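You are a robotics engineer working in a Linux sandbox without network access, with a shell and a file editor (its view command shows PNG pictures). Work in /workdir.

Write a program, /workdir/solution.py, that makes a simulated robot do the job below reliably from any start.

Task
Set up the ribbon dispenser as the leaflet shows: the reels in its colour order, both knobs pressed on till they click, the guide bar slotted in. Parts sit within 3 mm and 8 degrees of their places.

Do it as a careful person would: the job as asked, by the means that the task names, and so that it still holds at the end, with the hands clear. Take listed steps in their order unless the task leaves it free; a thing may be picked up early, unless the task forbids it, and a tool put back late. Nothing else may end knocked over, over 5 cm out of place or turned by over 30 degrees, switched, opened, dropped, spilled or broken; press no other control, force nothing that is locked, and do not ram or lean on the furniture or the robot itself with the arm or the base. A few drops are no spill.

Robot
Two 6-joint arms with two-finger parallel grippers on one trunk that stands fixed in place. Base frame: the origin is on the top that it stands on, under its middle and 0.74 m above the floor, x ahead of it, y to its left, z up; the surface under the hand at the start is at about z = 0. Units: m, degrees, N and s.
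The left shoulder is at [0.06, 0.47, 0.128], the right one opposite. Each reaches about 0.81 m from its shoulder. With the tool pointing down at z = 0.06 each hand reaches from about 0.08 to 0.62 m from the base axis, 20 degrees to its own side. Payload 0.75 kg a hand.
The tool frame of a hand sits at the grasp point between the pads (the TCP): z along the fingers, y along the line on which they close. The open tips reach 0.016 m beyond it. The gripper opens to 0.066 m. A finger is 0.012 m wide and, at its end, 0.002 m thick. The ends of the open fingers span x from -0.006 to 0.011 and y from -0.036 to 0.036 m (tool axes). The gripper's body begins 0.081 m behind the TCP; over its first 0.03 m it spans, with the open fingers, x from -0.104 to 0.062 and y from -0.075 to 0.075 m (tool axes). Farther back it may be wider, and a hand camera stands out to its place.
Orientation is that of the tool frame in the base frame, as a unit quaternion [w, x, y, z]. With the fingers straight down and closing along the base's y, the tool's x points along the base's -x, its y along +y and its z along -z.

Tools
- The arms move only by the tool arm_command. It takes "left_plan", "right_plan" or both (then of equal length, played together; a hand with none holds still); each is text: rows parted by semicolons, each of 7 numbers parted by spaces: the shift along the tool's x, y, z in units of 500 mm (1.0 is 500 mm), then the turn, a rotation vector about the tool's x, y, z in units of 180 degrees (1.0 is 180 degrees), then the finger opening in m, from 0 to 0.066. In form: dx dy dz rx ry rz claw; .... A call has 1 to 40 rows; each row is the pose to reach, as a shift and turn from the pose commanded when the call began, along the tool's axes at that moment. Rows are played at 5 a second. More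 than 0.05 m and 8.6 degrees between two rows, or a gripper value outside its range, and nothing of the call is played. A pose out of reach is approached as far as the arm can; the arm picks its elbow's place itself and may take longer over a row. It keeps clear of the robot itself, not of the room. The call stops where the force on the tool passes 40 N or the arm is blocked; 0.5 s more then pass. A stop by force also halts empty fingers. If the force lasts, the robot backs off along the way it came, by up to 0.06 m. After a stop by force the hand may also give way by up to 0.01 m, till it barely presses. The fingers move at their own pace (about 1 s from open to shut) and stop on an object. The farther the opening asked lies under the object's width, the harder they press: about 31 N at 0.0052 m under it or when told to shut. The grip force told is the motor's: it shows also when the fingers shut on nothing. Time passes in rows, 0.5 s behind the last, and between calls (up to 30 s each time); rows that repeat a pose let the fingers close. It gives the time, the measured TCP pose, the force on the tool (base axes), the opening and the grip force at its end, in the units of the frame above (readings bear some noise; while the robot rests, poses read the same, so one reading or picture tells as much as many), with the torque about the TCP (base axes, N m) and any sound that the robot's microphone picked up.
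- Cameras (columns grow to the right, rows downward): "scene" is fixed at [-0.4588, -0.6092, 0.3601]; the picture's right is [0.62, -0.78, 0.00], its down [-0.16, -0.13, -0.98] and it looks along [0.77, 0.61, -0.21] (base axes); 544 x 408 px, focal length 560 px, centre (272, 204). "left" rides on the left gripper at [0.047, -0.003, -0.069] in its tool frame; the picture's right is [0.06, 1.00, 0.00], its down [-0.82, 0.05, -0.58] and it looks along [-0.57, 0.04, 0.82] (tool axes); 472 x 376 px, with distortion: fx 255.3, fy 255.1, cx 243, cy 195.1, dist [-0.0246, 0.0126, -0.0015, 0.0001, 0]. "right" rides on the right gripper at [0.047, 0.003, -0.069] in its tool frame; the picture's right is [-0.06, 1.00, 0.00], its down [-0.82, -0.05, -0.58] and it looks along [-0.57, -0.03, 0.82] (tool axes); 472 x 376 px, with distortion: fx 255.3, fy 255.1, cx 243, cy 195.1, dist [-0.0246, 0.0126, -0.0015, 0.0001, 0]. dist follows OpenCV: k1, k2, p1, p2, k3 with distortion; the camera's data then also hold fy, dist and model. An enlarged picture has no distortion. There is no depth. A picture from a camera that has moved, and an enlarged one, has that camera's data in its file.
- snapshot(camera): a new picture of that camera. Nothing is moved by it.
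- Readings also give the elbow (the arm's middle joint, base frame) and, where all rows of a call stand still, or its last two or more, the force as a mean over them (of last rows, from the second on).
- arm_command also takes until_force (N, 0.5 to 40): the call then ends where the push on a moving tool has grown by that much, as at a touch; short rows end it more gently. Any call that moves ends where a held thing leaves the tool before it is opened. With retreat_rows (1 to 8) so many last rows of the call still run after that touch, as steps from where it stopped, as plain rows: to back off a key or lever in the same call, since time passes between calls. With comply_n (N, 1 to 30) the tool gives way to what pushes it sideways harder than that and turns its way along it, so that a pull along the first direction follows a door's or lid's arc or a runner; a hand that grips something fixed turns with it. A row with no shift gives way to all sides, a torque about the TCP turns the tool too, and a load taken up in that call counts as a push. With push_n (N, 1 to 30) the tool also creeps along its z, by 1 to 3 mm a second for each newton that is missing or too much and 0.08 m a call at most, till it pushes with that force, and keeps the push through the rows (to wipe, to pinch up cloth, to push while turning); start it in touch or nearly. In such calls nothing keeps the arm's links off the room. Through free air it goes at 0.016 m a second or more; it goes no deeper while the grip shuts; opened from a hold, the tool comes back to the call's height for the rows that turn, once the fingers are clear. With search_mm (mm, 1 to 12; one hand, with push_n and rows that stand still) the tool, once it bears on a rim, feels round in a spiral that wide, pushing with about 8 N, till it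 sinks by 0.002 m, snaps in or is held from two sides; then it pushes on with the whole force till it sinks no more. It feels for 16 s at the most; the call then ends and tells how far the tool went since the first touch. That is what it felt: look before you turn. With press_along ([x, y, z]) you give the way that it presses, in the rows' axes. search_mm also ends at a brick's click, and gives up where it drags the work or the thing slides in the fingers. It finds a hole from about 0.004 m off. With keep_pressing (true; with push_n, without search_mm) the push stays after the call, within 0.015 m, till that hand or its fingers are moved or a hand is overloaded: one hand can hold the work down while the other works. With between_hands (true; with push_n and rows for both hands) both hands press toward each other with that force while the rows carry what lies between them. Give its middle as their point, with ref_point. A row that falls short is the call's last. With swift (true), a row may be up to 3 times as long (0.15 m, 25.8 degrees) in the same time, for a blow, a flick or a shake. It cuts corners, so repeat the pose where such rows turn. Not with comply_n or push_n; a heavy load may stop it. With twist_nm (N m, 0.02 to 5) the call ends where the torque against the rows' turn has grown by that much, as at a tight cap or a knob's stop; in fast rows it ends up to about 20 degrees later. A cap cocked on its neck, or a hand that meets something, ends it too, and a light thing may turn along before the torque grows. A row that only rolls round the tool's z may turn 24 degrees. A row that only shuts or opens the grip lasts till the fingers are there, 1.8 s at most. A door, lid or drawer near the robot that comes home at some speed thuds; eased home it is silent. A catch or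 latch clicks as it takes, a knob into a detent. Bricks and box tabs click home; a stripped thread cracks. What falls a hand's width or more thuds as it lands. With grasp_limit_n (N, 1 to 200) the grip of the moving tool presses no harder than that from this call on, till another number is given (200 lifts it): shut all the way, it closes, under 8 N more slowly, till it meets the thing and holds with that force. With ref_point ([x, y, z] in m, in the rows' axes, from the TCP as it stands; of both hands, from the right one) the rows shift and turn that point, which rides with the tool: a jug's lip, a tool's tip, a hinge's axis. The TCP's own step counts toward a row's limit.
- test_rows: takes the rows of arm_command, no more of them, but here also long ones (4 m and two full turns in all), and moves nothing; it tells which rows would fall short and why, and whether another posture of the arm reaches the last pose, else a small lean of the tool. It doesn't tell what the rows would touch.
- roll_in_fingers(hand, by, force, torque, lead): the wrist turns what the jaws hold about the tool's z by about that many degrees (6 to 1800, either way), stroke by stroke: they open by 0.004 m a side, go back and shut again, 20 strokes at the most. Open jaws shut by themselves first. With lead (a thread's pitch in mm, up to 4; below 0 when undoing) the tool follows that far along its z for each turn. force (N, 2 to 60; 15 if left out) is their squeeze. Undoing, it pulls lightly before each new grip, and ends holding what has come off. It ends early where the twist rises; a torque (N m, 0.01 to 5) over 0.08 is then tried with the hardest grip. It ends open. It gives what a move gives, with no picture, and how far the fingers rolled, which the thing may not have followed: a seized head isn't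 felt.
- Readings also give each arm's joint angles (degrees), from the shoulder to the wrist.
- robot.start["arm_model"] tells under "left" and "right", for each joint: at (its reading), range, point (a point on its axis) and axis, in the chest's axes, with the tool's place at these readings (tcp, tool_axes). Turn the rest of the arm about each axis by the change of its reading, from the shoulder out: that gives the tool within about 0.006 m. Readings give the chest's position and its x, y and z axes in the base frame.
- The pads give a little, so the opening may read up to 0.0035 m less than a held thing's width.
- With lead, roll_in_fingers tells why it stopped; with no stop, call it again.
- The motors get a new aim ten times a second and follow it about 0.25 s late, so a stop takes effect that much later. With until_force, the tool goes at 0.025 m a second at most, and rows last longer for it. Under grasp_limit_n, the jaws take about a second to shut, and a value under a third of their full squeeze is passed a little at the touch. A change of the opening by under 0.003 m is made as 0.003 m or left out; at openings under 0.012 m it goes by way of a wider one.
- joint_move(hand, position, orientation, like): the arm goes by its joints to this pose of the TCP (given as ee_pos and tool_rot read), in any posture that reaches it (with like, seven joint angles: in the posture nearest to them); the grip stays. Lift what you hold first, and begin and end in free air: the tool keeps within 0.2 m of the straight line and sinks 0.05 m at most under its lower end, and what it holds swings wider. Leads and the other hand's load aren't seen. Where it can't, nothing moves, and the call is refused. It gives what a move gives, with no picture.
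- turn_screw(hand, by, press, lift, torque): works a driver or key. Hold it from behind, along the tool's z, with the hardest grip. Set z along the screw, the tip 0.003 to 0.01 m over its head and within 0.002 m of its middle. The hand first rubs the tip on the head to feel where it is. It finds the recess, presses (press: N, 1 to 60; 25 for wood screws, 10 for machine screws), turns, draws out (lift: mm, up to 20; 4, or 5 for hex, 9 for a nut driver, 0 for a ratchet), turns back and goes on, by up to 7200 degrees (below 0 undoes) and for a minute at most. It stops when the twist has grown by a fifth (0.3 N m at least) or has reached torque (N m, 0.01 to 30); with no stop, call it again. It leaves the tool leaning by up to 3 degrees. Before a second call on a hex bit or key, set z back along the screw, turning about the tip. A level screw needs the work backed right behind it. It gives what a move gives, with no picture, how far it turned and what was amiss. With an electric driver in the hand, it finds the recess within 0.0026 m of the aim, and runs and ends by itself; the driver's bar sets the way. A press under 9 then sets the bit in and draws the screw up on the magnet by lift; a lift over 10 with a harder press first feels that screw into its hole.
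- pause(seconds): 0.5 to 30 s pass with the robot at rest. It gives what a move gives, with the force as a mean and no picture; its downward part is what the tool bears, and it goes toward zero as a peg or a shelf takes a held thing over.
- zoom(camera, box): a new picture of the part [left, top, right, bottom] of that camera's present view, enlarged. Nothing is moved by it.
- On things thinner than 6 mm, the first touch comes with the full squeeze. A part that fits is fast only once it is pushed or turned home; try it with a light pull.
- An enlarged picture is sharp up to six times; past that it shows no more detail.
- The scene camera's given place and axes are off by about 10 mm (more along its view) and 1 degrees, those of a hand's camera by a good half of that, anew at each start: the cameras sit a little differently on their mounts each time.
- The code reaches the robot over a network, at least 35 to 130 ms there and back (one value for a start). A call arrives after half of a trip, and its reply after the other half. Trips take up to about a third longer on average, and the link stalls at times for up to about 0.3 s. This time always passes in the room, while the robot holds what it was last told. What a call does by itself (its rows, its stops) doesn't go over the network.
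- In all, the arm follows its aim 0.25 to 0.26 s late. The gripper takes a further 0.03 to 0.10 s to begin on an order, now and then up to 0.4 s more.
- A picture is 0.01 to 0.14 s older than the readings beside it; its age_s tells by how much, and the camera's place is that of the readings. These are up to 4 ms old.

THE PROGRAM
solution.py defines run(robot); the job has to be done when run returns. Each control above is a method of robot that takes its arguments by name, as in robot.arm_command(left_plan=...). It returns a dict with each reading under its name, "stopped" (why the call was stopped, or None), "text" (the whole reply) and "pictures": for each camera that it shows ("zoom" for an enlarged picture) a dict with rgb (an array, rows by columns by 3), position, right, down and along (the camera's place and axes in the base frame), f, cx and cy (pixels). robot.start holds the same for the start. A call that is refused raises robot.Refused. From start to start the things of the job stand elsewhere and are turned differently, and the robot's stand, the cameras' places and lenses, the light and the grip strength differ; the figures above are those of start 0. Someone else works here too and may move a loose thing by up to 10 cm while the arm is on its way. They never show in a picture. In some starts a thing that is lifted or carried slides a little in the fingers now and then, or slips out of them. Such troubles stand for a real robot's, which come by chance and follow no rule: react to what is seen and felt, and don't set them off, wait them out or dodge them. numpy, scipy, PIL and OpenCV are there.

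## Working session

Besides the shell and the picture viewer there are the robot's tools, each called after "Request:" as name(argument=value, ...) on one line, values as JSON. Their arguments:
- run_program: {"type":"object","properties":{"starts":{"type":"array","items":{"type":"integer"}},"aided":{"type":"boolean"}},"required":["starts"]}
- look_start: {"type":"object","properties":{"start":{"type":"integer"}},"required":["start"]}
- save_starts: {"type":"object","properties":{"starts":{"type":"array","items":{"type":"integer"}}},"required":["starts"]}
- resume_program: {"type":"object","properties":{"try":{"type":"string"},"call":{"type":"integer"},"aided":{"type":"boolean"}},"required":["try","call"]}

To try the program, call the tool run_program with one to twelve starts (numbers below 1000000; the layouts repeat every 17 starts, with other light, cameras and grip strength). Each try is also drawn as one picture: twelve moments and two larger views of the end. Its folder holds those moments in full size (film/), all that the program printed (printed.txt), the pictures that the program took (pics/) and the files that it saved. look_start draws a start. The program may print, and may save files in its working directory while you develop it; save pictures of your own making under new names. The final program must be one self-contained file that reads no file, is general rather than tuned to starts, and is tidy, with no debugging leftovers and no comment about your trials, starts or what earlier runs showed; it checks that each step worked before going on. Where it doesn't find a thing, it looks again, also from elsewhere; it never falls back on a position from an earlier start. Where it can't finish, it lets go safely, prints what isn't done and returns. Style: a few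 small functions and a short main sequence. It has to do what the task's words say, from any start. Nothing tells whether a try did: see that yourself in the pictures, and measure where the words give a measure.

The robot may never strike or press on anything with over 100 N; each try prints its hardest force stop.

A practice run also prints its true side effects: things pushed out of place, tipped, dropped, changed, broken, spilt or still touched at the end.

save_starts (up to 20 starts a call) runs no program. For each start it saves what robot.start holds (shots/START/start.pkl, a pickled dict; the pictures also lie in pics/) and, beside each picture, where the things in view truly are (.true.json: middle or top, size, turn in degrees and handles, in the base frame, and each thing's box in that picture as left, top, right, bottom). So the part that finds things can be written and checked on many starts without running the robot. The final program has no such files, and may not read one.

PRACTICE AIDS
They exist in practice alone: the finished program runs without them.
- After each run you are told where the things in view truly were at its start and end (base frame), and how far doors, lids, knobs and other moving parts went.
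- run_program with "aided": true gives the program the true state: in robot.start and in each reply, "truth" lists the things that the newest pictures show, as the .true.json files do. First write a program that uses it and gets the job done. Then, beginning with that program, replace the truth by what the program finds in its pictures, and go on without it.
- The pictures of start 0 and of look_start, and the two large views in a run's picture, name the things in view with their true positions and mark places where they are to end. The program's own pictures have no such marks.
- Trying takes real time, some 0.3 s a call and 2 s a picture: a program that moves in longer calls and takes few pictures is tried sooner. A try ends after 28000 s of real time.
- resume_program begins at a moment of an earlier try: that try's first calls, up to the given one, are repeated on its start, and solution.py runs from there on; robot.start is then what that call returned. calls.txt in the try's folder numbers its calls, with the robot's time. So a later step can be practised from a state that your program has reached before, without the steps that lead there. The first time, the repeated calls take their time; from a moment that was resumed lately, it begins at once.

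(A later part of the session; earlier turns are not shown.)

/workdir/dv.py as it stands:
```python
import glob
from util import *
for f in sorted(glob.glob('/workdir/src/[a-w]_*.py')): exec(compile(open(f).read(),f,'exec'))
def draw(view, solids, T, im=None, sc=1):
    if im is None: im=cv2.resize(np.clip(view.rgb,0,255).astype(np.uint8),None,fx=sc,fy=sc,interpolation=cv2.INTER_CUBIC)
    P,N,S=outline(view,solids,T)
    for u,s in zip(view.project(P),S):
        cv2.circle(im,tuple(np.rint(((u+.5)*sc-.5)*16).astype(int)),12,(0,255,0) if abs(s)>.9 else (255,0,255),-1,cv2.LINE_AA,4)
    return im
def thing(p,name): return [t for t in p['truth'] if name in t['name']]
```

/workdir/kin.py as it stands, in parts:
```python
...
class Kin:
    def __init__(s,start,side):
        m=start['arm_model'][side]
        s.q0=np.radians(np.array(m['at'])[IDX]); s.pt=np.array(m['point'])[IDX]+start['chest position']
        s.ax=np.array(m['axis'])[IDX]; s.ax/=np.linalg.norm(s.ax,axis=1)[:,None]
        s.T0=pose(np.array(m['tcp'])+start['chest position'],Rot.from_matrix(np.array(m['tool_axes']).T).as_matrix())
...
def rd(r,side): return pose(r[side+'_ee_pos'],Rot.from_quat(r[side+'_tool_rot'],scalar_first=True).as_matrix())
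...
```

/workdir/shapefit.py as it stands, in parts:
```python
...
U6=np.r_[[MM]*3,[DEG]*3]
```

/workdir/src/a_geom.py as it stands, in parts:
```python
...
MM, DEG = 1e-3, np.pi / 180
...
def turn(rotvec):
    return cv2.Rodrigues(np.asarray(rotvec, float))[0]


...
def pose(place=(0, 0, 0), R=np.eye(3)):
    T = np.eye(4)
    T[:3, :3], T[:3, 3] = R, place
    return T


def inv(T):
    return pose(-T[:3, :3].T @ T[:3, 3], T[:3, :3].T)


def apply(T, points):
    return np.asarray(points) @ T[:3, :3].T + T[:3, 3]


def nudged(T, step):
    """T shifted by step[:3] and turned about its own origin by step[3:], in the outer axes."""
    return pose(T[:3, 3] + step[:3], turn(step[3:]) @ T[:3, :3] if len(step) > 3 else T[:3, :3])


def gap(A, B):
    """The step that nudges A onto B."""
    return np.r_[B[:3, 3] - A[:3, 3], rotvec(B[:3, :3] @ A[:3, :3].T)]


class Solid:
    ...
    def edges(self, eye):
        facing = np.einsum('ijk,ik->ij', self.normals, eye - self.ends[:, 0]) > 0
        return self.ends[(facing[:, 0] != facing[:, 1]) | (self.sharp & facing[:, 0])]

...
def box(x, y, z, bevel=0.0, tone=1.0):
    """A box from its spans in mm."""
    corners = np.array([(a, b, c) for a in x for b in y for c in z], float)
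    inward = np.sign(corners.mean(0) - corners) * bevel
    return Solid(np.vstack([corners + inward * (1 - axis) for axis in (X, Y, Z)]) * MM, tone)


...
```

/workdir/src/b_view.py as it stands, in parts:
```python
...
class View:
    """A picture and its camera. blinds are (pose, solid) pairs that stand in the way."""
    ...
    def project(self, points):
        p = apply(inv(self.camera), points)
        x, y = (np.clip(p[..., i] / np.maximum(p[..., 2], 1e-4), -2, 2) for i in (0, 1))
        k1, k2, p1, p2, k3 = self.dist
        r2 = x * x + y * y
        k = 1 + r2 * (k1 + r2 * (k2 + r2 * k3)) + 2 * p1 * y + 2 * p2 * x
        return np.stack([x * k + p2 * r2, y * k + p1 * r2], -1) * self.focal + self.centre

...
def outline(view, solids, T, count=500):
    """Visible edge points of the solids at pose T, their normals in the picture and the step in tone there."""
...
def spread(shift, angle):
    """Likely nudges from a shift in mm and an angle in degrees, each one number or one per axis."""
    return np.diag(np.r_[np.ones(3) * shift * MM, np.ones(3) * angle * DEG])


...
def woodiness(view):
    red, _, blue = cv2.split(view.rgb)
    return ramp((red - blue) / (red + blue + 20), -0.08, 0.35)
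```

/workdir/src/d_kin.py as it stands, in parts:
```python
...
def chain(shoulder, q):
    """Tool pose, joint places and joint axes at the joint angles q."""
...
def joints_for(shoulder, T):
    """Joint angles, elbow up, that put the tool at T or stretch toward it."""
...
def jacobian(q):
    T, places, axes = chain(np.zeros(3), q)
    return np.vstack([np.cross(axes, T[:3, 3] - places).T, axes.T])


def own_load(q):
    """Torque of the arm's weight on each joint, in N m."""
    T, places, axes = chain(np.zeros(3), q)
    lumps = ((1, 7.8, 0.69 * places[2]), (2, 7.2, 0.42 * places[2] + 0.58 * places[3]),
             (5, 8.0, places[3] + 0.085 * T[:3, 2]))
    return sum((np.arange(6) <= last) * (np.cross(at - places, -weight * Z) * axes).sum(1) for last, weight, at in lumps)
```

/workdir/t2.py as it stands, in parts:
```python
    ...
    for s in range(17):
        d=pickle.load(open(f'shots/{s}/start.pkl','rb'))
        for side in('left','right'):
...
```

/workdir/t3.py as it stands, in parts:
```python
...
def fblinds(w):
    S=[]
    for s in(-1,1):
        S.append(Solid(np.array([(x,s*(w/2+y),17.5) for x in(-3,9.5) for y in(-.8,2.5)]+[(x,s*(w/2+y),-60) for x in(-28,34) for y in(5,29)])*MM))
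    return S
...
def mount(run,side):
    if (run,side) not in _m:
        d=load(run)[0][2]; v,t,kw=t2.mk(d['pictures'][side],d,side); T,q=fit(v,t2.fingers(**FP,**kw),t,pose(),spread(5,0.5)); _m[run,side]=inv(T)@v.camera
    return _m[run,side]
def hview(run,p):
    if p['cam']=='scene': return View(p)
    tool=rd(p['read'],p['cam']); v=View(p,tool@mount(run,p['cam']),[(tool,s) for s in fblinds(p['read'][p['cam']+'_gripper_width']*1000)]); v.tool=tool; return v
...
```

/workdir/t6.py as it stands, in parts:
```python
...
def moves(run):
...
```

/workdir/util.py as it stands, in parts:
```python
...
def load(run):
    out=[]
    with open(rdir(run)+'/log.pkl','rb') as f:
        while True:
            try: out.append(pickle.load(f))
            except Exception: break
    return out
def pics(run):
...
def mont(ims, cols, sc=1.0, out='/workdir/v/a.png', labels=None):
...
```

```bash
cd /workdir && cat > t7.py <<'E'
from t6 import *
M=[]
for run in (4,5,(7,2),(7,3)):
  M=moves(run)
  for side in('left','right'):
    m=[x for x in M if x['side']==side]
    if len(m)<10: continue
    print(run,side,len(m))
    for name in ('pinv','first3','w0.1','w0.3','full'):
        A=[];b=[];A2=[];b2=[]
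        for x in m:
            J=jacobian(x['q']); e=x['Q'][-1]-x['q']; g=own_load(x['q'])
            if name=='pinv': P=np.linalg.pinv(J[:3].T)
            elif name=='first3': P=np.c_[np.linalg.inv(J[:3,:3].T),np.zeros((3,3))]
            elif name=='full': P=np.linalg.inv(J.T)[:3]
            else:
                w=float(name[1:]); S=np.diag([1,1,1,w*.1,w*.1,w*.1]); P=(S@np.linalg.solve(S@J@J.T@S+0.03**2*np.eye(6),S@J))[:3]
            A.append(-P@np.c_[np.diag(e),g]); b.append(x['W'][:3])
        A=np.vstack(A);b=np.concatenate(b); c=np.linalg.lstsq(A,b,rcond=1e-9)[0]; print('  ',name,c.round(2),(b-A@c).std().round(2),b.std().round(2))
E
python t7.py; cat src/e3.py; grep -n . runs/006_start0/printed.txt | tail -32
```

```text
4 left 80
   pinv [   8.69  239.9   441.71 -123.94  343.71    0.      0.62] 4.12 7.68
   first3 [ 12.9  104.03 114.47   0.     0.     0.     0.21] 4.76 7.68
   w0.1 [ -21.66  250.32  429.68 -165.92  373.28  660.35    0.64] 3.91 7.68
   w0.3 [ -3.5  241.09 304.76 -32.43 395.22 111.48   0.58] 3.04 7.68
   full [ -26.25   94.77   92.64  348.42 -343.65   60.31    0.22] 4.17 7.68
5 left 204
   pinv [ 54.3  181.31 339.52 112.15 401.23   0.     0.49] 3.11 4.31
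   first3 [ 23.46  93.99 106.76   0.     0.     0.     0.2 ] 3.56 4.31
   w0.1 [ 59.27 184.16 325.38 123.64 416.25  -8.42   0.5 ] 3.09 4.31
   w0.3 [ 68.93 159.58 207.67 148.02 363.5  -21.49   0.43] 3.22 4.31
   full [  20.96   68.03  111.86   95.58 -231.77  -13.02    0.08] 2.85 4.31
(7, 2) left 34
   pinv [104.75 213.02 261.92  83.51 205.53  -0.     0.62] 5.31 7.43
   first3 [ 53.52 123.72 102.42   0.     0.     0.     0.25] 5.09 7.43
   w0.1 [ 125.37  217.93  252.41  113.47  204.59 -242.77    0.63] 5.25 7.43
   w0.3 [120.24 211.17 189.44 267.1  153.12 -26.06   0.56] 4.91 7.43
   full [  22.05   95.23   75.29  -42.09 -139.13   32.73    0.12] 3.6 7.43
(7, 2) right 37
   pinv [ 39.08 206.27 275.23   5.53 135.84  -0.     0.57] 4.11 6.32
   first3 [ 28.53 121.83 141.29   0.     0.     0.     0.27] 4.0 6.32
   w0.1 [ 38.05 210.86 269.54  18.45 138.39  99.14   0.58] 4.02 6.32
   w0.3 [ 36.31 204.3  223.5   62.45 108.46  24.25   0.52] 3.58 6.32
   full [  20.08  122.32  106.99  102.32 -100.18   12.78    0.25] 2.94 6.32
(7, 3) left 29
   pinv [ -93.3   123.49  185.68 -253.83   44.91   -0.      0.31] 3.96 5.94
   first3 [16.12 84.74 86.66  0.    0.    0.    0.15] 4.02 5.94
   w0.1 [-120.62  129.    180.55 -287.81   56.6   324.9     0.32] 3.89 5.94
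   w0.3 [ -96.83  134.77  139.25 -316.04   84.56   57.61    0.31] 3.59 5.94
   full [ 12.98  99.92  64.73 118.14 -27.77   0.87   0.16] 3.22 5.94
(7, 3) right 27
   pinv [ -0.69 174.04 234.83 -82.68 191.73   0.     0.44] 4.17 6.26
   first3 [ 14.17  88.06 106.45   0.     0.     0.     0.18] 4.59 6.26
   w0.1 [  12.67  175.35  225.09  -79.47  195.31 -146.13    0.44] 4.16 6.26
   w0.3 [ 21.43 154.39 167.51 -77.89 158.31 -29.02   0.33] 4.2 6.26
   full [  36.22   88.37   91.13  -10.65 -157.09  -16.03    0.23] 3.36 6.26
def run(robot):
    robot = Rec(robot)
    L, R = Arm(robot, 'left'), Arm(robot, 'right')
    R.jmove(pose([0.3, -0.4, 0.25], down())); L.jmove(pose([0.3, 0.2, 0.22], down()))
    S = pose([0.293, 0.051, 0], rv([0,0,1], -88))
    sp = lambda *p: S[:3,:3] @ p + S[:3,3]
    def look(A, P, d, Rm, size):
        A.go(lookpose(P, d, Rm)); zoom_at(robot, A.side, P, size)
    look(L, sp(-0.098,-0.045,0.05), 0.16, down(-90,15), 0.06)
    look(L, sp(0.098,-0.045,0.04), 0.19, down(-90,-25), 0.07)
    look(L, sp(-0.09,0.02,0.085), 0.15, down(0,15), 0.05)
    look(L, sp(-0.095,0.02,0.085), 0.16, down(-90,-35), 0.05)
    zoom_at(robot,'left',sp(-0.1,0,0.02),0.15)
    look(L, [0.257,0.294,0.029], 0.16, down(0,15), 0.06)
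    look(L, [0.257,0.294,0.029], 0.16, down(90,-20), 0.06)
    L.go(pose([0.2,0.35,0.22],down()))
    look(R, [0.3,-0.414,0.022], 0.16, down(0,15), 0.08)
    R.go(pose([0.25,-0.3,0.2],down()))
    look(R, [0.358,-0.264,0.042], 0.18, down(0,15), 0.08)
    look(R, [0.245,-0.154,0.029], 0.19, down(90,-35), 0.06)
    R.go(pose([0.2,-0.25,0.2],down()))
    look(R, [0.184,-0.219,0.028], 0.19, down(0,-30), 0.2)
    zoom_at(robot,'right',[0.19,-0.14,0.028],0.08)
    look(R, [0.184,-0.219,0.028], 0.19, down(0,15), 0.2)
    R.go(pose([0.2,-0.35,0.22],down()))
    for P in (sp(-0.1,0,0.05), sp(0,0,0.05), sp(0.1,0,0.05)):
        zoom_at(robot,'scene',P,0.14)
    zoom_at(robot,'scene',sp(0,0,0.05),0.22)
    # push on the rod's end
    L.claw=0.0
    L.go(pose(sp(-0.13,0.02,0.2),down(0))); L.go(pose(sp(-0.13,0.02,0.09),down(0))); L.show()
    for i in range(14):
        r=L.by(S[:3,0]*0.004); L.show(); r=robot.snapshot(camera='left'); print([ (t['centre'],t['yaw'],t['tilt']) for t in r['truth'] if 'stand' in t['name']])
1: left t=44.6 cmd [0.3085 0.1816 0.09  ] err mm [ 0.7  1.8 -1.3] deg [0.3 0.2 0.1] F [1.  0.5 3.1] w 0.0
2: left t=45.4 cmd [0.3086 0.1776 0.09  ] err mm [-0.8  4.9 -5.5] deg [0.8 0.5 0.1] F [-2.6  4.5  0.9] w 0.0
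3:[([0.293, 0.052, 0.051], -88.0, 0)]
4: left t=46.2 cmd [0.3087 0.1736 0.09  ] err mm [-1.7  6.8 -6.4] deg [0.9 0.7 0.1] F [-5.7  7.6 -1.2] w 0.0
5:[([0.293, 0.052, 0.051], -88.0, 0)]
6: left t=47.1 cmd [0.3089 0.1696 0.09  ] err mm [-2.4  6.2 -6. ] deg [0.9 0.6 0. ] F [-5.2  7.4 -1.2] w 0.0
7:[([0.293, 0.052, 0.051], -88.0, 0)]
8: left t=48.1 cmd [0.309  0.1656 0.09  ] err mm [-2.7  5.8 -7.1] deg [1.  0.7 0. ] F [-4.2  7.8 -1.2] w 0.0
9:[([0.293, 0.052, 0.051], -88.0, 0)]
10: left t=49.0 cmd [0.3091 0.1616 0.09  ] err mm [-1.7  6.1 -6.2] deg [1.  0.7 0.1] F [-5.3  7.9 -0.6] w 0.0
11:[([0.293, 0.052, 0.051], -88.0, 0)]
12: left t=49.8 cmd [0.3093 0.1576 0.09  ] err mm [-1.2  6.8 -7.1] deg [1.  0.7 0.1] F [-4.5  7.6 -0.6] w 0.0
13:[([0.293, 0.052, 0.051], -88.0, 0)]
14: left t=50.7 cmd [0.3094 0.1536 0.09  ] err mm [-1.9  6.  -7.3] deg [1.  0.7 0.1] F [-5.9  6.8 -1. ] w 0.0
15:[([0.293, 0.052, 0.051], -88.0, 0)]
16: left t=51.6 cmd [0.3096 0.1496 0.09  ] err mm [-2.   5.6 -7.4] deg [1.  0.7 0. ] F [-4.9  7.7 -1.4] w 0.0
17:[([0.293, 0.052, 0.051], -88.0, 0)]
18: left t=52.5 cmd [0.3097 0.1456 0.09  ] err mm [-1.7  5.9 -7.5] deg [0.9 0.6 0. ] F [-4.7  7.  -2. ] w 0.0
19:[([0.293, 0.052, 0.051], -88.0, 0)]
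20: left t=53.3 cmd [0.3098 0.1416 0.09  ] err mm [-1.8 10.  -7.5] deg [1.5 1.  0.2] F [-7.3 12.8  1.8] w 0.0
21:[([0.293, 0.052, 0.051], -88.0, 0)]
22: left t=54.2 cmd [0.31   0.1376 0.09  ] err mm [ 0.4 11.7 -6.9] deg [1.5 0.9 0.5] F [-6.9 14.5  2.6] w 0.0
23:[([0.294, 0.05, 0.051], -88.0, 0)]
24: left t=55.1 cmd [0.3101 0.1336 0.09  ] err mm [ 1.7 12.8 -6.7] deg [1.5 0.8 0.6] F [-6.5 14.7  3.4] w 0.0
25:[([0.295, 0.047, 0.051], -89.0, 0)]
26: left t=56.0 cmd [0.3103 0.1297 0.09  ] err mm [ 2.6 13.2 -6.4] deg [1.6 0.8 0.7] F [-6.1 15.3  3.4] w 0.0
27:[([0.295, 0.044, 0.051], -89.0, 0)]
28: left t=56.8 cmd [0.3104 0.1257 0.09  ] err mm [ 3.9 13.4 -6.1] deg [1.5 0.7 0.8] F [-6.9 14.9  4.8] w 0.0
29:[([0.296, 0.04, 0.051], -89.0, 0)]
```

```bash
cd /workdir && cat src/e2.py && cat > t7.py <<'E'
from t6 import *
m=moves(5)
q=np.array([x['q'] for x in m]); e=np.array([x['Q'][-1]-x['q'] for x in m]); W=np.array([x['W'] for x in m])
grp=np.r_[0,np.cumsum(np.abs(np.diff(q,axis=0)).max(1)>8*DEG)]
for g in np.unique(grp):
    k=grp==g
    if k.sum()<40: continue
    J=jacobian(q[k].mean(0)); A=np.c_[e[k],np.ones(k.sum())]
    C=np.linalg.lstsq(A,W[k],rcond=None)[0]; print(k.sum(),q[k].mean(0)/DEG,(W[k]-A@C).std(0),W[k].std(0))
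    print((C[:6].T*DEG).round(2)); print((-J.T@C[:6].T).round(0))
E
python t7.py
```

```text
def run(robot):
    robot = Rec(robot)
    L, R = Arm(robot, 'left'), Arm(robot, 'right')
    K = Kin(robot.start, 'left')
    R.jmove(pose([0.3, -0.4, 0.25], down()))
    T0 = pose([0.283, 0.10, 0.17], down(-90, 25))
    L.jmove(T0)
    q0 = K.ik(T0, rq(robot.last, 'left'))
    def tag(t): robot.note('tag', t)
    for j in range(6):
        q = q0.copy()
        for sg in [1]*6+[-1]*12+[1]*10:
            q[j] += np.radians(0.25 if j < 5 else 0.5)*sg
            L.go(K.fk(q)[0]); tag('j%d %d' % (j, sg)); robot.snapshot(camera='left')
        for i in range(2):
            robot.pause(seconds=2); tag('pause')
        L.go(T0)
    rng = np.random.default_rng(0)
    for mode in range(3):
      for i in range(5):
        L.by(rng.normal(size=3)*[0.015,0.015,0.005]); 
        A = np.radians([0.6, 1.5, -1.5, 0.6, 0.6, 1.0])
        if mode == 0: amp = [0]
        if mode == 1: amp = [0,1.5,-1.3,1.1,-0.9,0.7,-0.5,0.3,-0.1,0]
        if mode == 2: amp = [0,1,1,-0.8,-0.8,0.6,0.6,-0.4,-0.4,0.2,0.2,0,0]
        L.go(*[K.fk(q0+a*A)[0] for a in amp]); tag('dither %d' % mode); robot.snapshot(camera='left')
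188 [-63.9382  32.2369 -30.1114  11.5225 111.6137  28.3504] [1.6024 3.1922 1.2086 0.0958 0.0648 0.0483] [3.0722 6.1813 1.96   0.1018 0.0739 0.0591]
[[  0.58  -4.62   6.14  -1.18   9.93   0.56]
 [ -4.26   9.25 -12.42   1.42 -19.48  -1.39]
 [  1.5    0.63   5.95  -0.75   6.08   0.34]
 [  0.01  -0.06   0.05  -0.13   0.04  -0.02]
 [  0.07   0.02   0.11   0.08   0.11  -0.08]
 [  0.08  -0.02  -0.     0.07  -0.03   0.17]]
[[  37.  -19.   28.    3.   39.   -4.]
 [  27.   37.  116.  -11.  105.    9.]
 [  61. -102.  220.  -24.  310.   24.]
 [  14.    3.  -10.   14.  -14.   -3.]
 [  32. -109.  113.  -12.  198.   15.]
 [   2.   -1.   -3.    2.   -4.   11.]]
```

```bash
cd /workdir && cat > t8.py <<'E'
from t3 import *
from scipy.optimize import least_squares
import sys
out={}
for s in (1,2,3,4):
    run=(7,s); P=pics(run); st=thing(P[0],'stand')[0]; T0=pose([*st['centre'][:2],0],turn(Z*st['yaw']*DEG))
    ims=[]
    for side in('left','right'):
        obs=[]
        for p in P:
            if p['cam']!=side: continue
            v=hview(run,p); t=woodiness(v)
            if len(outline(v,STAND,T0)[0])<100: continue
            # spread: rotation about the wrist
            w=apply(v.tool,-0.2*Z); S=spread(4,2.5); S[:3,3:]=np.cross(S[3:,3:].T,T0[:3,3]-w).T
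            best=max((fit(v,STAND,t,g,S) for g in [T0]+[o['tool']@inv(o['tool'])@v.tool@inv(o['tool'])@o['T']@inv(T0)@o['tool']@inv(v.tool)@T0 for o in sorted(obs,key=lambda o:-o['q'])[:2]]),key=lambda x:x[1])
            T,q=fit(v,STAND,t,best[0],spread(4,1.5))
            obs.append(dict(v=v,T=T,q=q,tool=v.tool,T0=T0,tag=p['tag'])); ims.append(draw(v,STAND,T))
        out[s,side]=obs; print(s,side,[round(float(o['q']),2) for o in obs])
    if s==2: mont(ims,7,0.55)
pickle.dump({k:[dict(T=o['T'],q=o['q'],tool=o['tool'],T0=o['T0'],cam=o['v'].camera,tag=o['tag'],out=outline(o['v'],STAND,o['T'],40),n=len(outline(o['v'],STAND,o['T'],5000)[0])) for o in obs] for k,obs in out.items()},open('v/cal.pkl','wb'))
E
python t8.py
```

```text
1 left [0.74, 0.68, 0.76, 0.7, 0.73, 0.68, 0.73, 0.69, 0.66, 0.64, 0.72, 0.65, 0.65, 0.73, 0.72, 0.53]
1 right [0.89, 0.73, 0.74, 0.74, 0.73, 0.71, 0.78, 0.72, 0.72, 0.74, 0.66, 0.78, 0.73, 0.71]
2 left [0.68, 0.72, 0.68, 0.68, 0.64, 0.84, 0.79, 0.73, 0.76, 0.74, 0.7, 0.66, 0.73, 0.98, 0.73, 0.66]
2 right [0.45, 0.56, 0.67, 0.69, 0.73, 0.66, 0.7, 0.68, 0.69, 0.66, 0.68, 0.72, 0.7, 0.35]
3 left [0.73, 0.6, 0.64, 0.68, 0.7, 0.7, 0.72, 0.7, 0.76, 0.72, 0.73, 0.69, 0.69, 0.73, 0.71, 0.57]
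3 right [0.93, 0.7, 0.67, 0.67, 0.67, 0.85, 0.7, 0.7, 0.73, 0.77, 0.68, 0.68, 0.72, 0.67]
4 left [0.66, 0.56, 0.64, 0.59, 0.71, 0.65, 0.66, 0.65, 0.71, 0.69, 0.7, 0.76, 0.74, 0.7]
4 right [0.5, 0.57, 0.55, 0.59, 0.63, 0.62, 0.87, 0.66, 0.65, 0.64, 0.67, 0.66, 0.64, 0.65]
```

View /workdir/v/a.png

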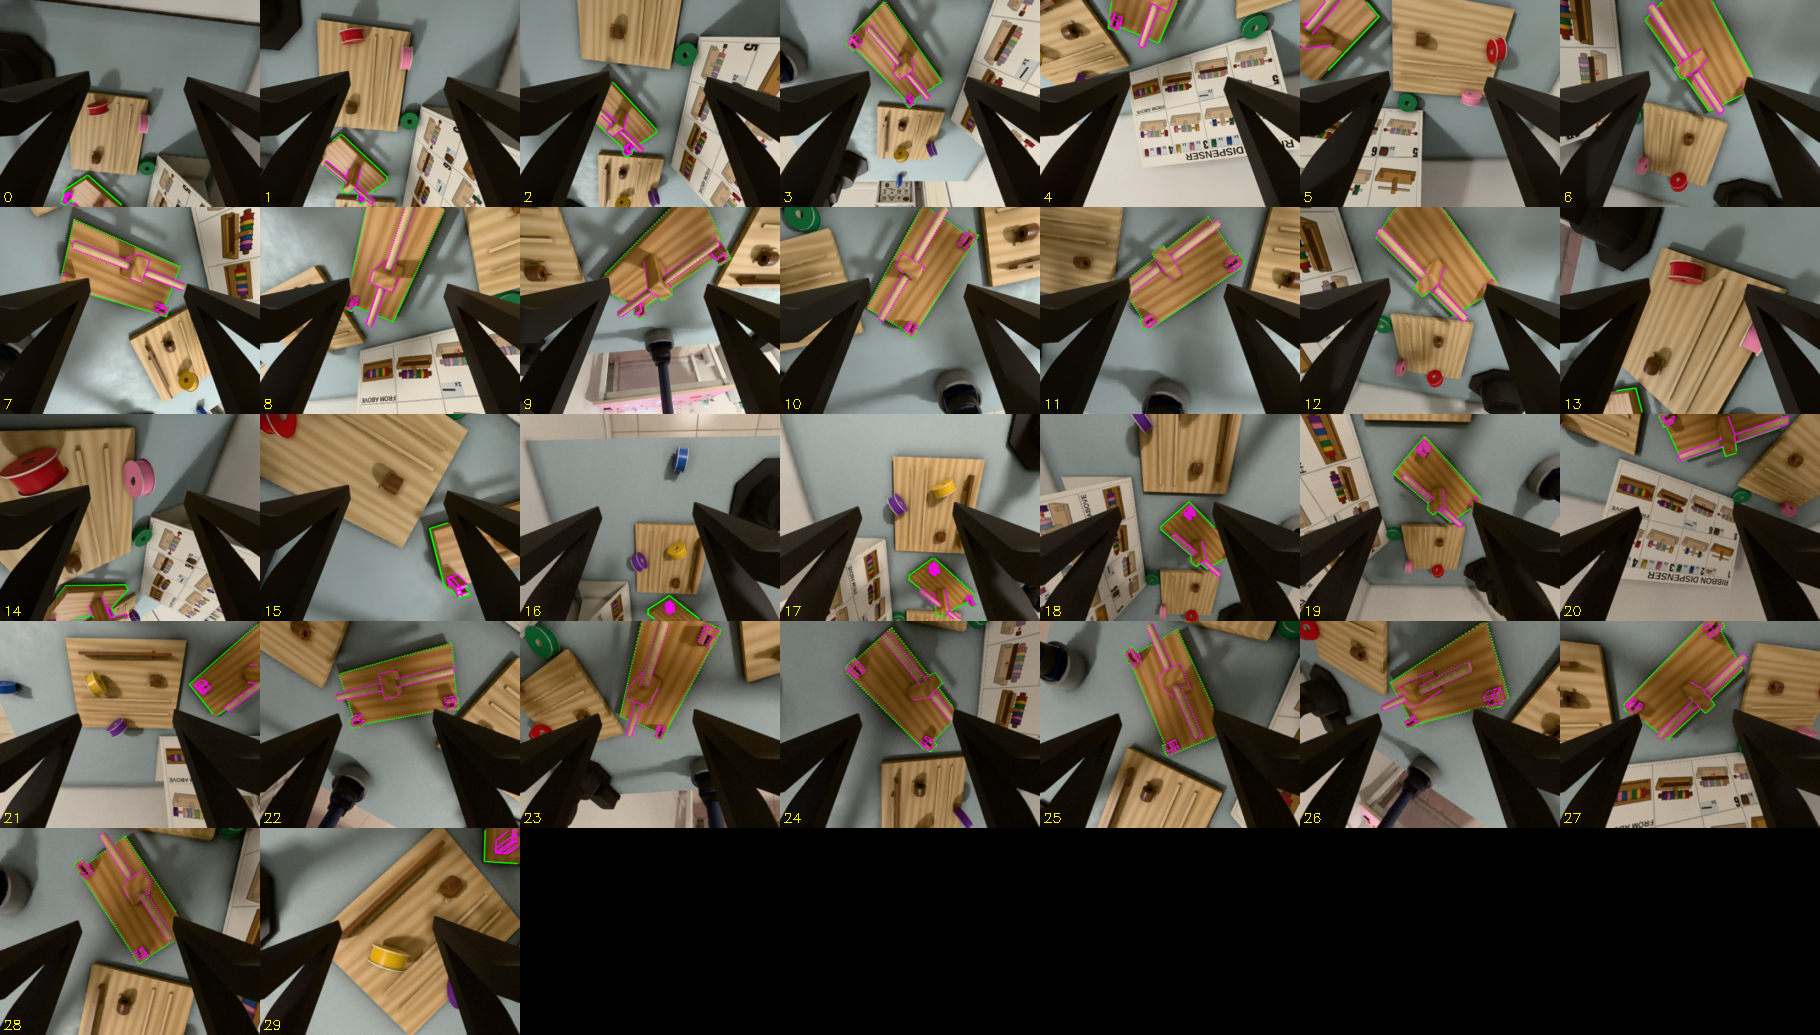

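```bash
cd /workdir && cat > t9.py <<'E'
from dv import *
from scipy.optimize import least_squares
D=pickle.load(open('v/cal.pkl','rb'))
def model(x,q,sh,mount):
    T=chain(sh+x[18:21]*MM,q+(x[:6]+x[6:12]*own_load(q))*DEG)[0]
    T=pose(sh+turn(np.r_[x[21:23],0]*DEG)@(T[:3,3]-sh),turn(np.r_[x[21:23],0]*DEG)@T[:3,:3])
    return T@nudged(mount,x[12:18]*np.r_[[MM]*3,[DEG]*3])
for (s,side),obs in D.items():
    sh=np.array([0.06,0.47 if side=='left' else -0.47,0.128]); obs=[o for o in obs if o['n']>500 and o['q']>0.55]
    for o in obs:
        o['j']=joints_for(sh,o['tool']); o['m']=inv(o['tool'])@o['cam']; P,N,_=o['out']; o['B']=apply(inv(o['T']),P); c=apply(inv(o['cam']),P); o['u']=c[:,:2]/c[:,2:]
    def res(x):
        R=[]
        for o in obs:
            c=apply(inv(model(x,o['j'],sh,o['m']))@nudged(o['T0'],np.r_[x[23:25]*MM,0,0,0,x[25]*DEG]),o['B']); R.append(((c[:,:2]/c[:,2:]-o['u'])*o['out'][1]).sum(1)*255)
        return R
    print(s,side,len(obs))
    for name,sig in (('off',[2]*6+[0]*6+[0]*6+[0]*5),('off+flex',[2]*6+[0,.2,.2,.5,.5,0]+[0]*6+[0]*5),('+mount',[2]*6+[0,.2,.2,.5,.5,0]+[1,1,1,.5,.5,.5]+[0]*5),('+base',[2]*6+[0,.2,.2,.5,.5,0]+[1,1,1,.5,.5,.5]+[3,3,3,.5,.5])):
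        sig=np.r_[sig,0.3,0.3,0.3]; k=sig>0
        def full(y): x=np.zeros(26); x[k]=y*sig[k]; return x
        r=least_squares(lambda y:np.r_[np.concatenate(res(full(y))),y],np.zeros(k.sum()),loss='soft_l1'); x=full(r.x); R=res(x)
        print('  %-9s rms %.2f'%(name,np.concatenate(R).std()),x[k][:-3].round(2))
    print('   ',np.array([np.sqrt((r**2).mean()) for r in R]).round(1))
E
python t9.py
```

```text
1 left 14
  off       rms 0.66 [ 0.75 -0.09 -0.   -1.78  0.88 -0.14]
  off+flex  rms 0.51 [ 0.78 -0.02 -0.08 -1.83  0.82 -0.08 -0.    0.02 -0.54 -0.74]
  +mount    rms 0.38 [ 0.8  -0.29 -0.43 -1.85  0.8  -0.03  0.    0.13 -0.06 -0.53 -0.09 -0.25  0.92 -0.17  0.09  0.06]
  +base     rms 0.35 [ 0.41 -0.81 -0.42 -1.83  0.88 -0.04  0.03  0.14 -0.26 -0.8   0.36 -0.41 -0.09 -0.2   0.01  0.07  3.45  1.18 -1.86  0.04  0.36]
    [0.4 0.4 0.3 0.2 0.2 0.3 0.5 0.2 0.3 0.5 0.4 0.3 0.3 0.5]
1 right 13
  off       rms 0.55 [-0.84 -0.13 -0.05  2.71 -0.05  1.14]
  off+flex  rms 0.36 [-0.85 -0.38  0.45  2.77 -0.23  1.29  0.01 -0.04 -0.3  -0.62]
  +mount    rms 0.30 [-0.88 -0.69  0.73  2.76 -0.32  1.38  0.02 -0.05 -0.05 -0.32 -0.01  0.56  0.11  0.05  0.11 -0.03]
  +base     rms 0.26 [-1.   -0.57  0.43  2.78 -0.43  1.25  0.01 -0.01 -0.11 -0.19  0.06  0.26  0.87  0.02  0.09  0.02 -1.62 -1.15  2.29 -0.17  0.22]
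    [0.3 0.2 0.2 0.3 0.3 0.1 0.3 0.1 0.2 0.2 0.4 0.4 0.2]
2 left 11
  off       rms 0.65 [-1.42  0.56 -0.29  4.51  0.4  -2.83]
  off+flex  rms 0.53 [-1.51  1.16 -2.48  4.4   0.39 -2.52 -0.02  0.43 -0.72 -0.18]
  +mount    rms 0.47 [-1.53  1.09 -2.43  4.45  0.36 -2.54 -0.02  0.44 -0.64  0.02  0.11 -0.08  0.17  0.07 -0.02 -0.09]
  +base     rms 0.43 [-1.29  0.36 -1.53  4.42  0.51 -2.78  0.    0.28 -0.41 -0.05  0.07 -0.35  0.33  0.01 -0.02 -0.04 -0.97 -4.08 -1.21  0.37 -0.19]
    [0.2 0.1 0.4 0.3 0.3 0.2 0.1 0.2 1.2 0.2 0.4]
2 right 11
  off       rms 0.64 [ 1.34 -0.11 -0.25 -0.98 -2.   -1.42]
  off+flex  rms 0.46 [ 1.18  0.26  0.53 -0.73 -2.25 -1.22 -0.09 -0.1  -0.32 -1.04]
  +mount    rms 0.36 [ 1.18 -0.34  0.09 -0.74 -2.25 -1.12 -0.02  0.03  0.   -0.75 -0.3   0.63  0.6   0.24  0.14 -0.22]
  +base     rms 0.22 [ 0.77 -0.05 -0.95 -0.84 -2.18 -1.59 -0.02  0.12 -0.28 -0.28  0.09  0.04  0.54  0.13  0.05 -0.08 -4.89 -2.82  0.11  0.06  0.58]
    [0.2 0.2 0.2 0.2 0.2 0.2 0.1 0.3 0.2 0.2 0.2]
3 left 13
  off       rms 0.55 [-0.5  -0.06  0.32  0.6  -1.03 -1.48]
  off+flex  rms 0.51 [-0.48  0.28  0.61  0.54 -1.02 -1.48 -0.04 -0.11 -0.24 -0.02]
  +mount    rms 0.47 [-0.52  0.12  0.46  0.59 -0.96 -1.63 -0.02 -0.07 -0.27  0.24 -0.45 -0.58  0.38 -0.03  0.01  0.03]
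  +base     rms 0.46 [-0.11  0.14  0.31  0.55 -0.92 -1.55 -0.03 -0.07 -0.48  0.16 -0.23 -0.47 -0.06 -0.01 -0.03  0.01 -3.52 -1.03 -1.38  0.08 -0.05]
    [0.3 0.3 0.2 0.3 0.4 0.3 1.  0.2 0.6 0.3 0.4 0.7 0.4]
3 right 12
  off       rms 0.64 [ 0.86 -0.05  0.01 -3.12  0.24  0.69]
  off+flex  rms 0.53 [ 0.99  0.58 -1.15 -3.09  0.15  0.63 -0.05  0.23 -0.62 -0.27]
  +mount    rms 0.45 [ 1.01  0.49 -0.34 -3.11  0.14  0.67 -0.06  0.03 -0.5   0.03  0.41 -0.11  1.33 -0.1  -0.15  0.07]
  +base     rms 0.36 [ 1.29 -0.74  0.34 -3.14  0.15  0.74  0.01 -0.06 -0.72 -0.03  0.7   0.    0.2  -0.1  -0.21  0.05  3.85  1.66  0.33 -0.47  0.55]
    [0.5 0.3 0.3 0.3 0.3 0.4 0.6 0.2 0.3 0.3 0.5 0.3]
4 left 13
  off       rms 0.76 [-1.09  0.5  -0.66  3.38  1.2   2.45]
  off+flex  rms 0.71 [-1.11  0.88  1.37  3.26  0.96  2.54 -0.05 -0.57 -0.42  0.4 ]
  +mount    rms 0.55 [-1.14  0.95 -0.1   3.27  1.22  2.67 -0.07 -0.26  0.11  0.61 -0.55  1.07  1.59  0.09  0.19 -0.02]
  +base     rms 0.51 [-1.21  0.59  0.75  3.3   1.18  2.51 -0.04 -0.4   0.43  0.8  -0.66  0.68  1.8   0.01  0.22  0.01  1.43 -1.81  0.48 -0.14  0.2 ]
    [0.2 0.8 0.7 0.2 0.4 0.7 0.4 0.3 0.5 0.2 0.5 0.6 0.6]
4 right 10
  off       rms 0.61 [-0.95 -0.18 -0.05  2.39  0.56  0.81]
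  off+flex  rms 0.60 [-0.96 -0.35  0.29  2.4   0.49  0.83  0.02 -0.07 -0.07 -0.  ]
  +mount    rms 0.56 [-0.98 -0.58 -0.22  2.41  0.45  0.84  0.04  0.1   0.06 -0.11 -0.55  0.46  0.02  0.12  0.17 -0.04]
  +base     rms 0.54 [-0.91 -0.38 -0.57  2.38  0.43  0.72  0.01  0.15  0.04 -0.01 -0.54  0.43  0.5   0.12  0.16 -0.05  0.32 -1.36  0.93  0.    0.3 ]
    [0.4 1.1 0.5 0.6 0.3 0.3 0.2 0.3 0.4 0.6]
```

```bash
cd /workdir
cat > t10.py <<'E'
from t3 import *
d=pickle.load(open('shots/0/start.pkl','rb')); print(d['arm_model']['left']); p=d['pictures']['left']; print({k:v for k,v in p.items() if k!='rgb'})
ims=[]
for s,side in ((0,'left'),(0,'right'),(1,'left'),(6,'left'),(9,'right'),(11,'right'),(13,'right'),(16,'right'),(12,'left'),(2,'right'),(5,'right'),(14,'left')):
    d=pickle.load(open(f'shots/{s}/start.pkl','rb')); v=View(d['pictures']['scene']); T=rd(d,side)
    c=v.project(apply(T,-0.09*Z)); h=v.focal[0]*0.15/apply(inv(v.camera),T[:3,3])[2]; k=220/h
    im=cv2.warpAffine((255*(d['pictures']['scene']['rgb']/255.)**0.5).astype(np.uint8),np.array([[k,0,220-k*c[0]],[0,k,220-k*c[1]]]),(440,440),flags=cv2.INTER_CUBIC)
    for S in [box((-35,35),(-75,75),(-111,-81)),box((36,62),(-13,13),(-90,-62)),box((-104,-60),(-21,21),(-135,-95))]+fblinds(66):
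        for a,b in v.project(apply(T,S.edges(apply(inv(T),v.eye)))):
            cv2.line(im,tuple(((a-c)*k+220).astype(int)),tuple(((b-c)*k+220).astype(int)),(0,255,0),1)
    ims.append(im)
mont(ims,4)
P=pics((7,2))
for p in P[4:20]:
    m=inv(rd(P[0]['read'],'left'))@View(P[0]['read']['pictures']['left']).camera
    print((gap(rd(p['read'],'left'),View(p).camera@inv(m))/U6).round(2))
E
python t10.py
```

```text
{'at': [53.29, 26.26, 0.0, 47.17, 0.04, 107.9, 52.95], 'range': [[-175.0, 175.0], [-104.0, 70.0], [0.0, 0.0], [2.0, 178.0], [-175.0, 175.0], [-105.0, 126.0], [-175.0, 175.0]], 'point': [[0.06, 0.47, -0.048], [0.06, 0.47, 0.0], [0.06, 0.47, 0.0], [0.1713, 0.3208, 0.2427], [0.2858, 0.1671, 0.2998], [0.3431, 0.0903, 0.3283], [0.3416, 0.0922, 0.2236]], 'axis': [[0.0, 0.0, -1.0], [0.8017, 0.5977, 0.0], [0.0, 0.0, 0.0], [0.8017, 0.5977, 0.0], [-0.5729, 0.7684, -0.2852], [0.8018, 0.5976, -0.0006], [0.0144, -0.0182, 0.9997]], 'slides': [False, False, False, False, False, False, False], 'tcp': [0.3403, 0.0939, 0.1286], 'tool_axes': [[-0.9999, 0.0052, 0.0137], [0.0054, 0.9998, 0.0181], [-0.0136, 0.0182, -0.9997]]}
{'position': array([0.2937, 0.0903, 0.326 ]), 'right': array([-0.0541,  0.9984,  0.0173]), 'down': array([0.8252, 0.0348, 0.5639]), 'along': array([ 0.5624,  0.0448, -0.8257]), 'f': 255.3, 'cx': 243.0, 'cy': 195.1, 'fy': 255.1, 'dist': array([-0.0246,  0.0126, -0.0015,  0.0001,  0.    ]), 'model': 'radial', 'age_s': 0.018}
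[ 1.42  0.64  0.24 -0.01 -0.14 -0.02]
[ 0.65  0.42  0.35 -0.08 -0.12 -0.01]
[ 0.79 -0.02  0.25 -0.11 -0.06 -0.  ]
[ 0.24  0.27  0.15 -0.05 -0.15  0.12]
[ 0.12  0.02  0.07 -0.04 -0.11  0.13]
[-0.44 -0.22  0.17  0.06  0.   -0.06]
[ 0.4  -0.4   0.02 -0.03 -0.12 -0.09]
[ 0.44 -0.6   0.13 -0.03  0.08  0.11]
[ 0.56 -0.07  0.32 -0.01 -0.06 -0.04]
[-0.19  0.23  0.37  0.03 -0.01 -0.01]
[ 0.6  -0.22  0.23 -0.02  0.05 -0.14]
[ 1.04  0.8  -0.13  0.1  -0.28 -0.03]
[ 0.76 -0.22  1.04 -0.08 -0.14  0.05]
[ 0.34 -0.18  0.17  0.07  0.05  0.05]
[-0.13  0.34  0.71 -0.12 -0.09 -0.18]
[ 0.37 -0.47  0.5  -0.12 -0.07  0.02]
```

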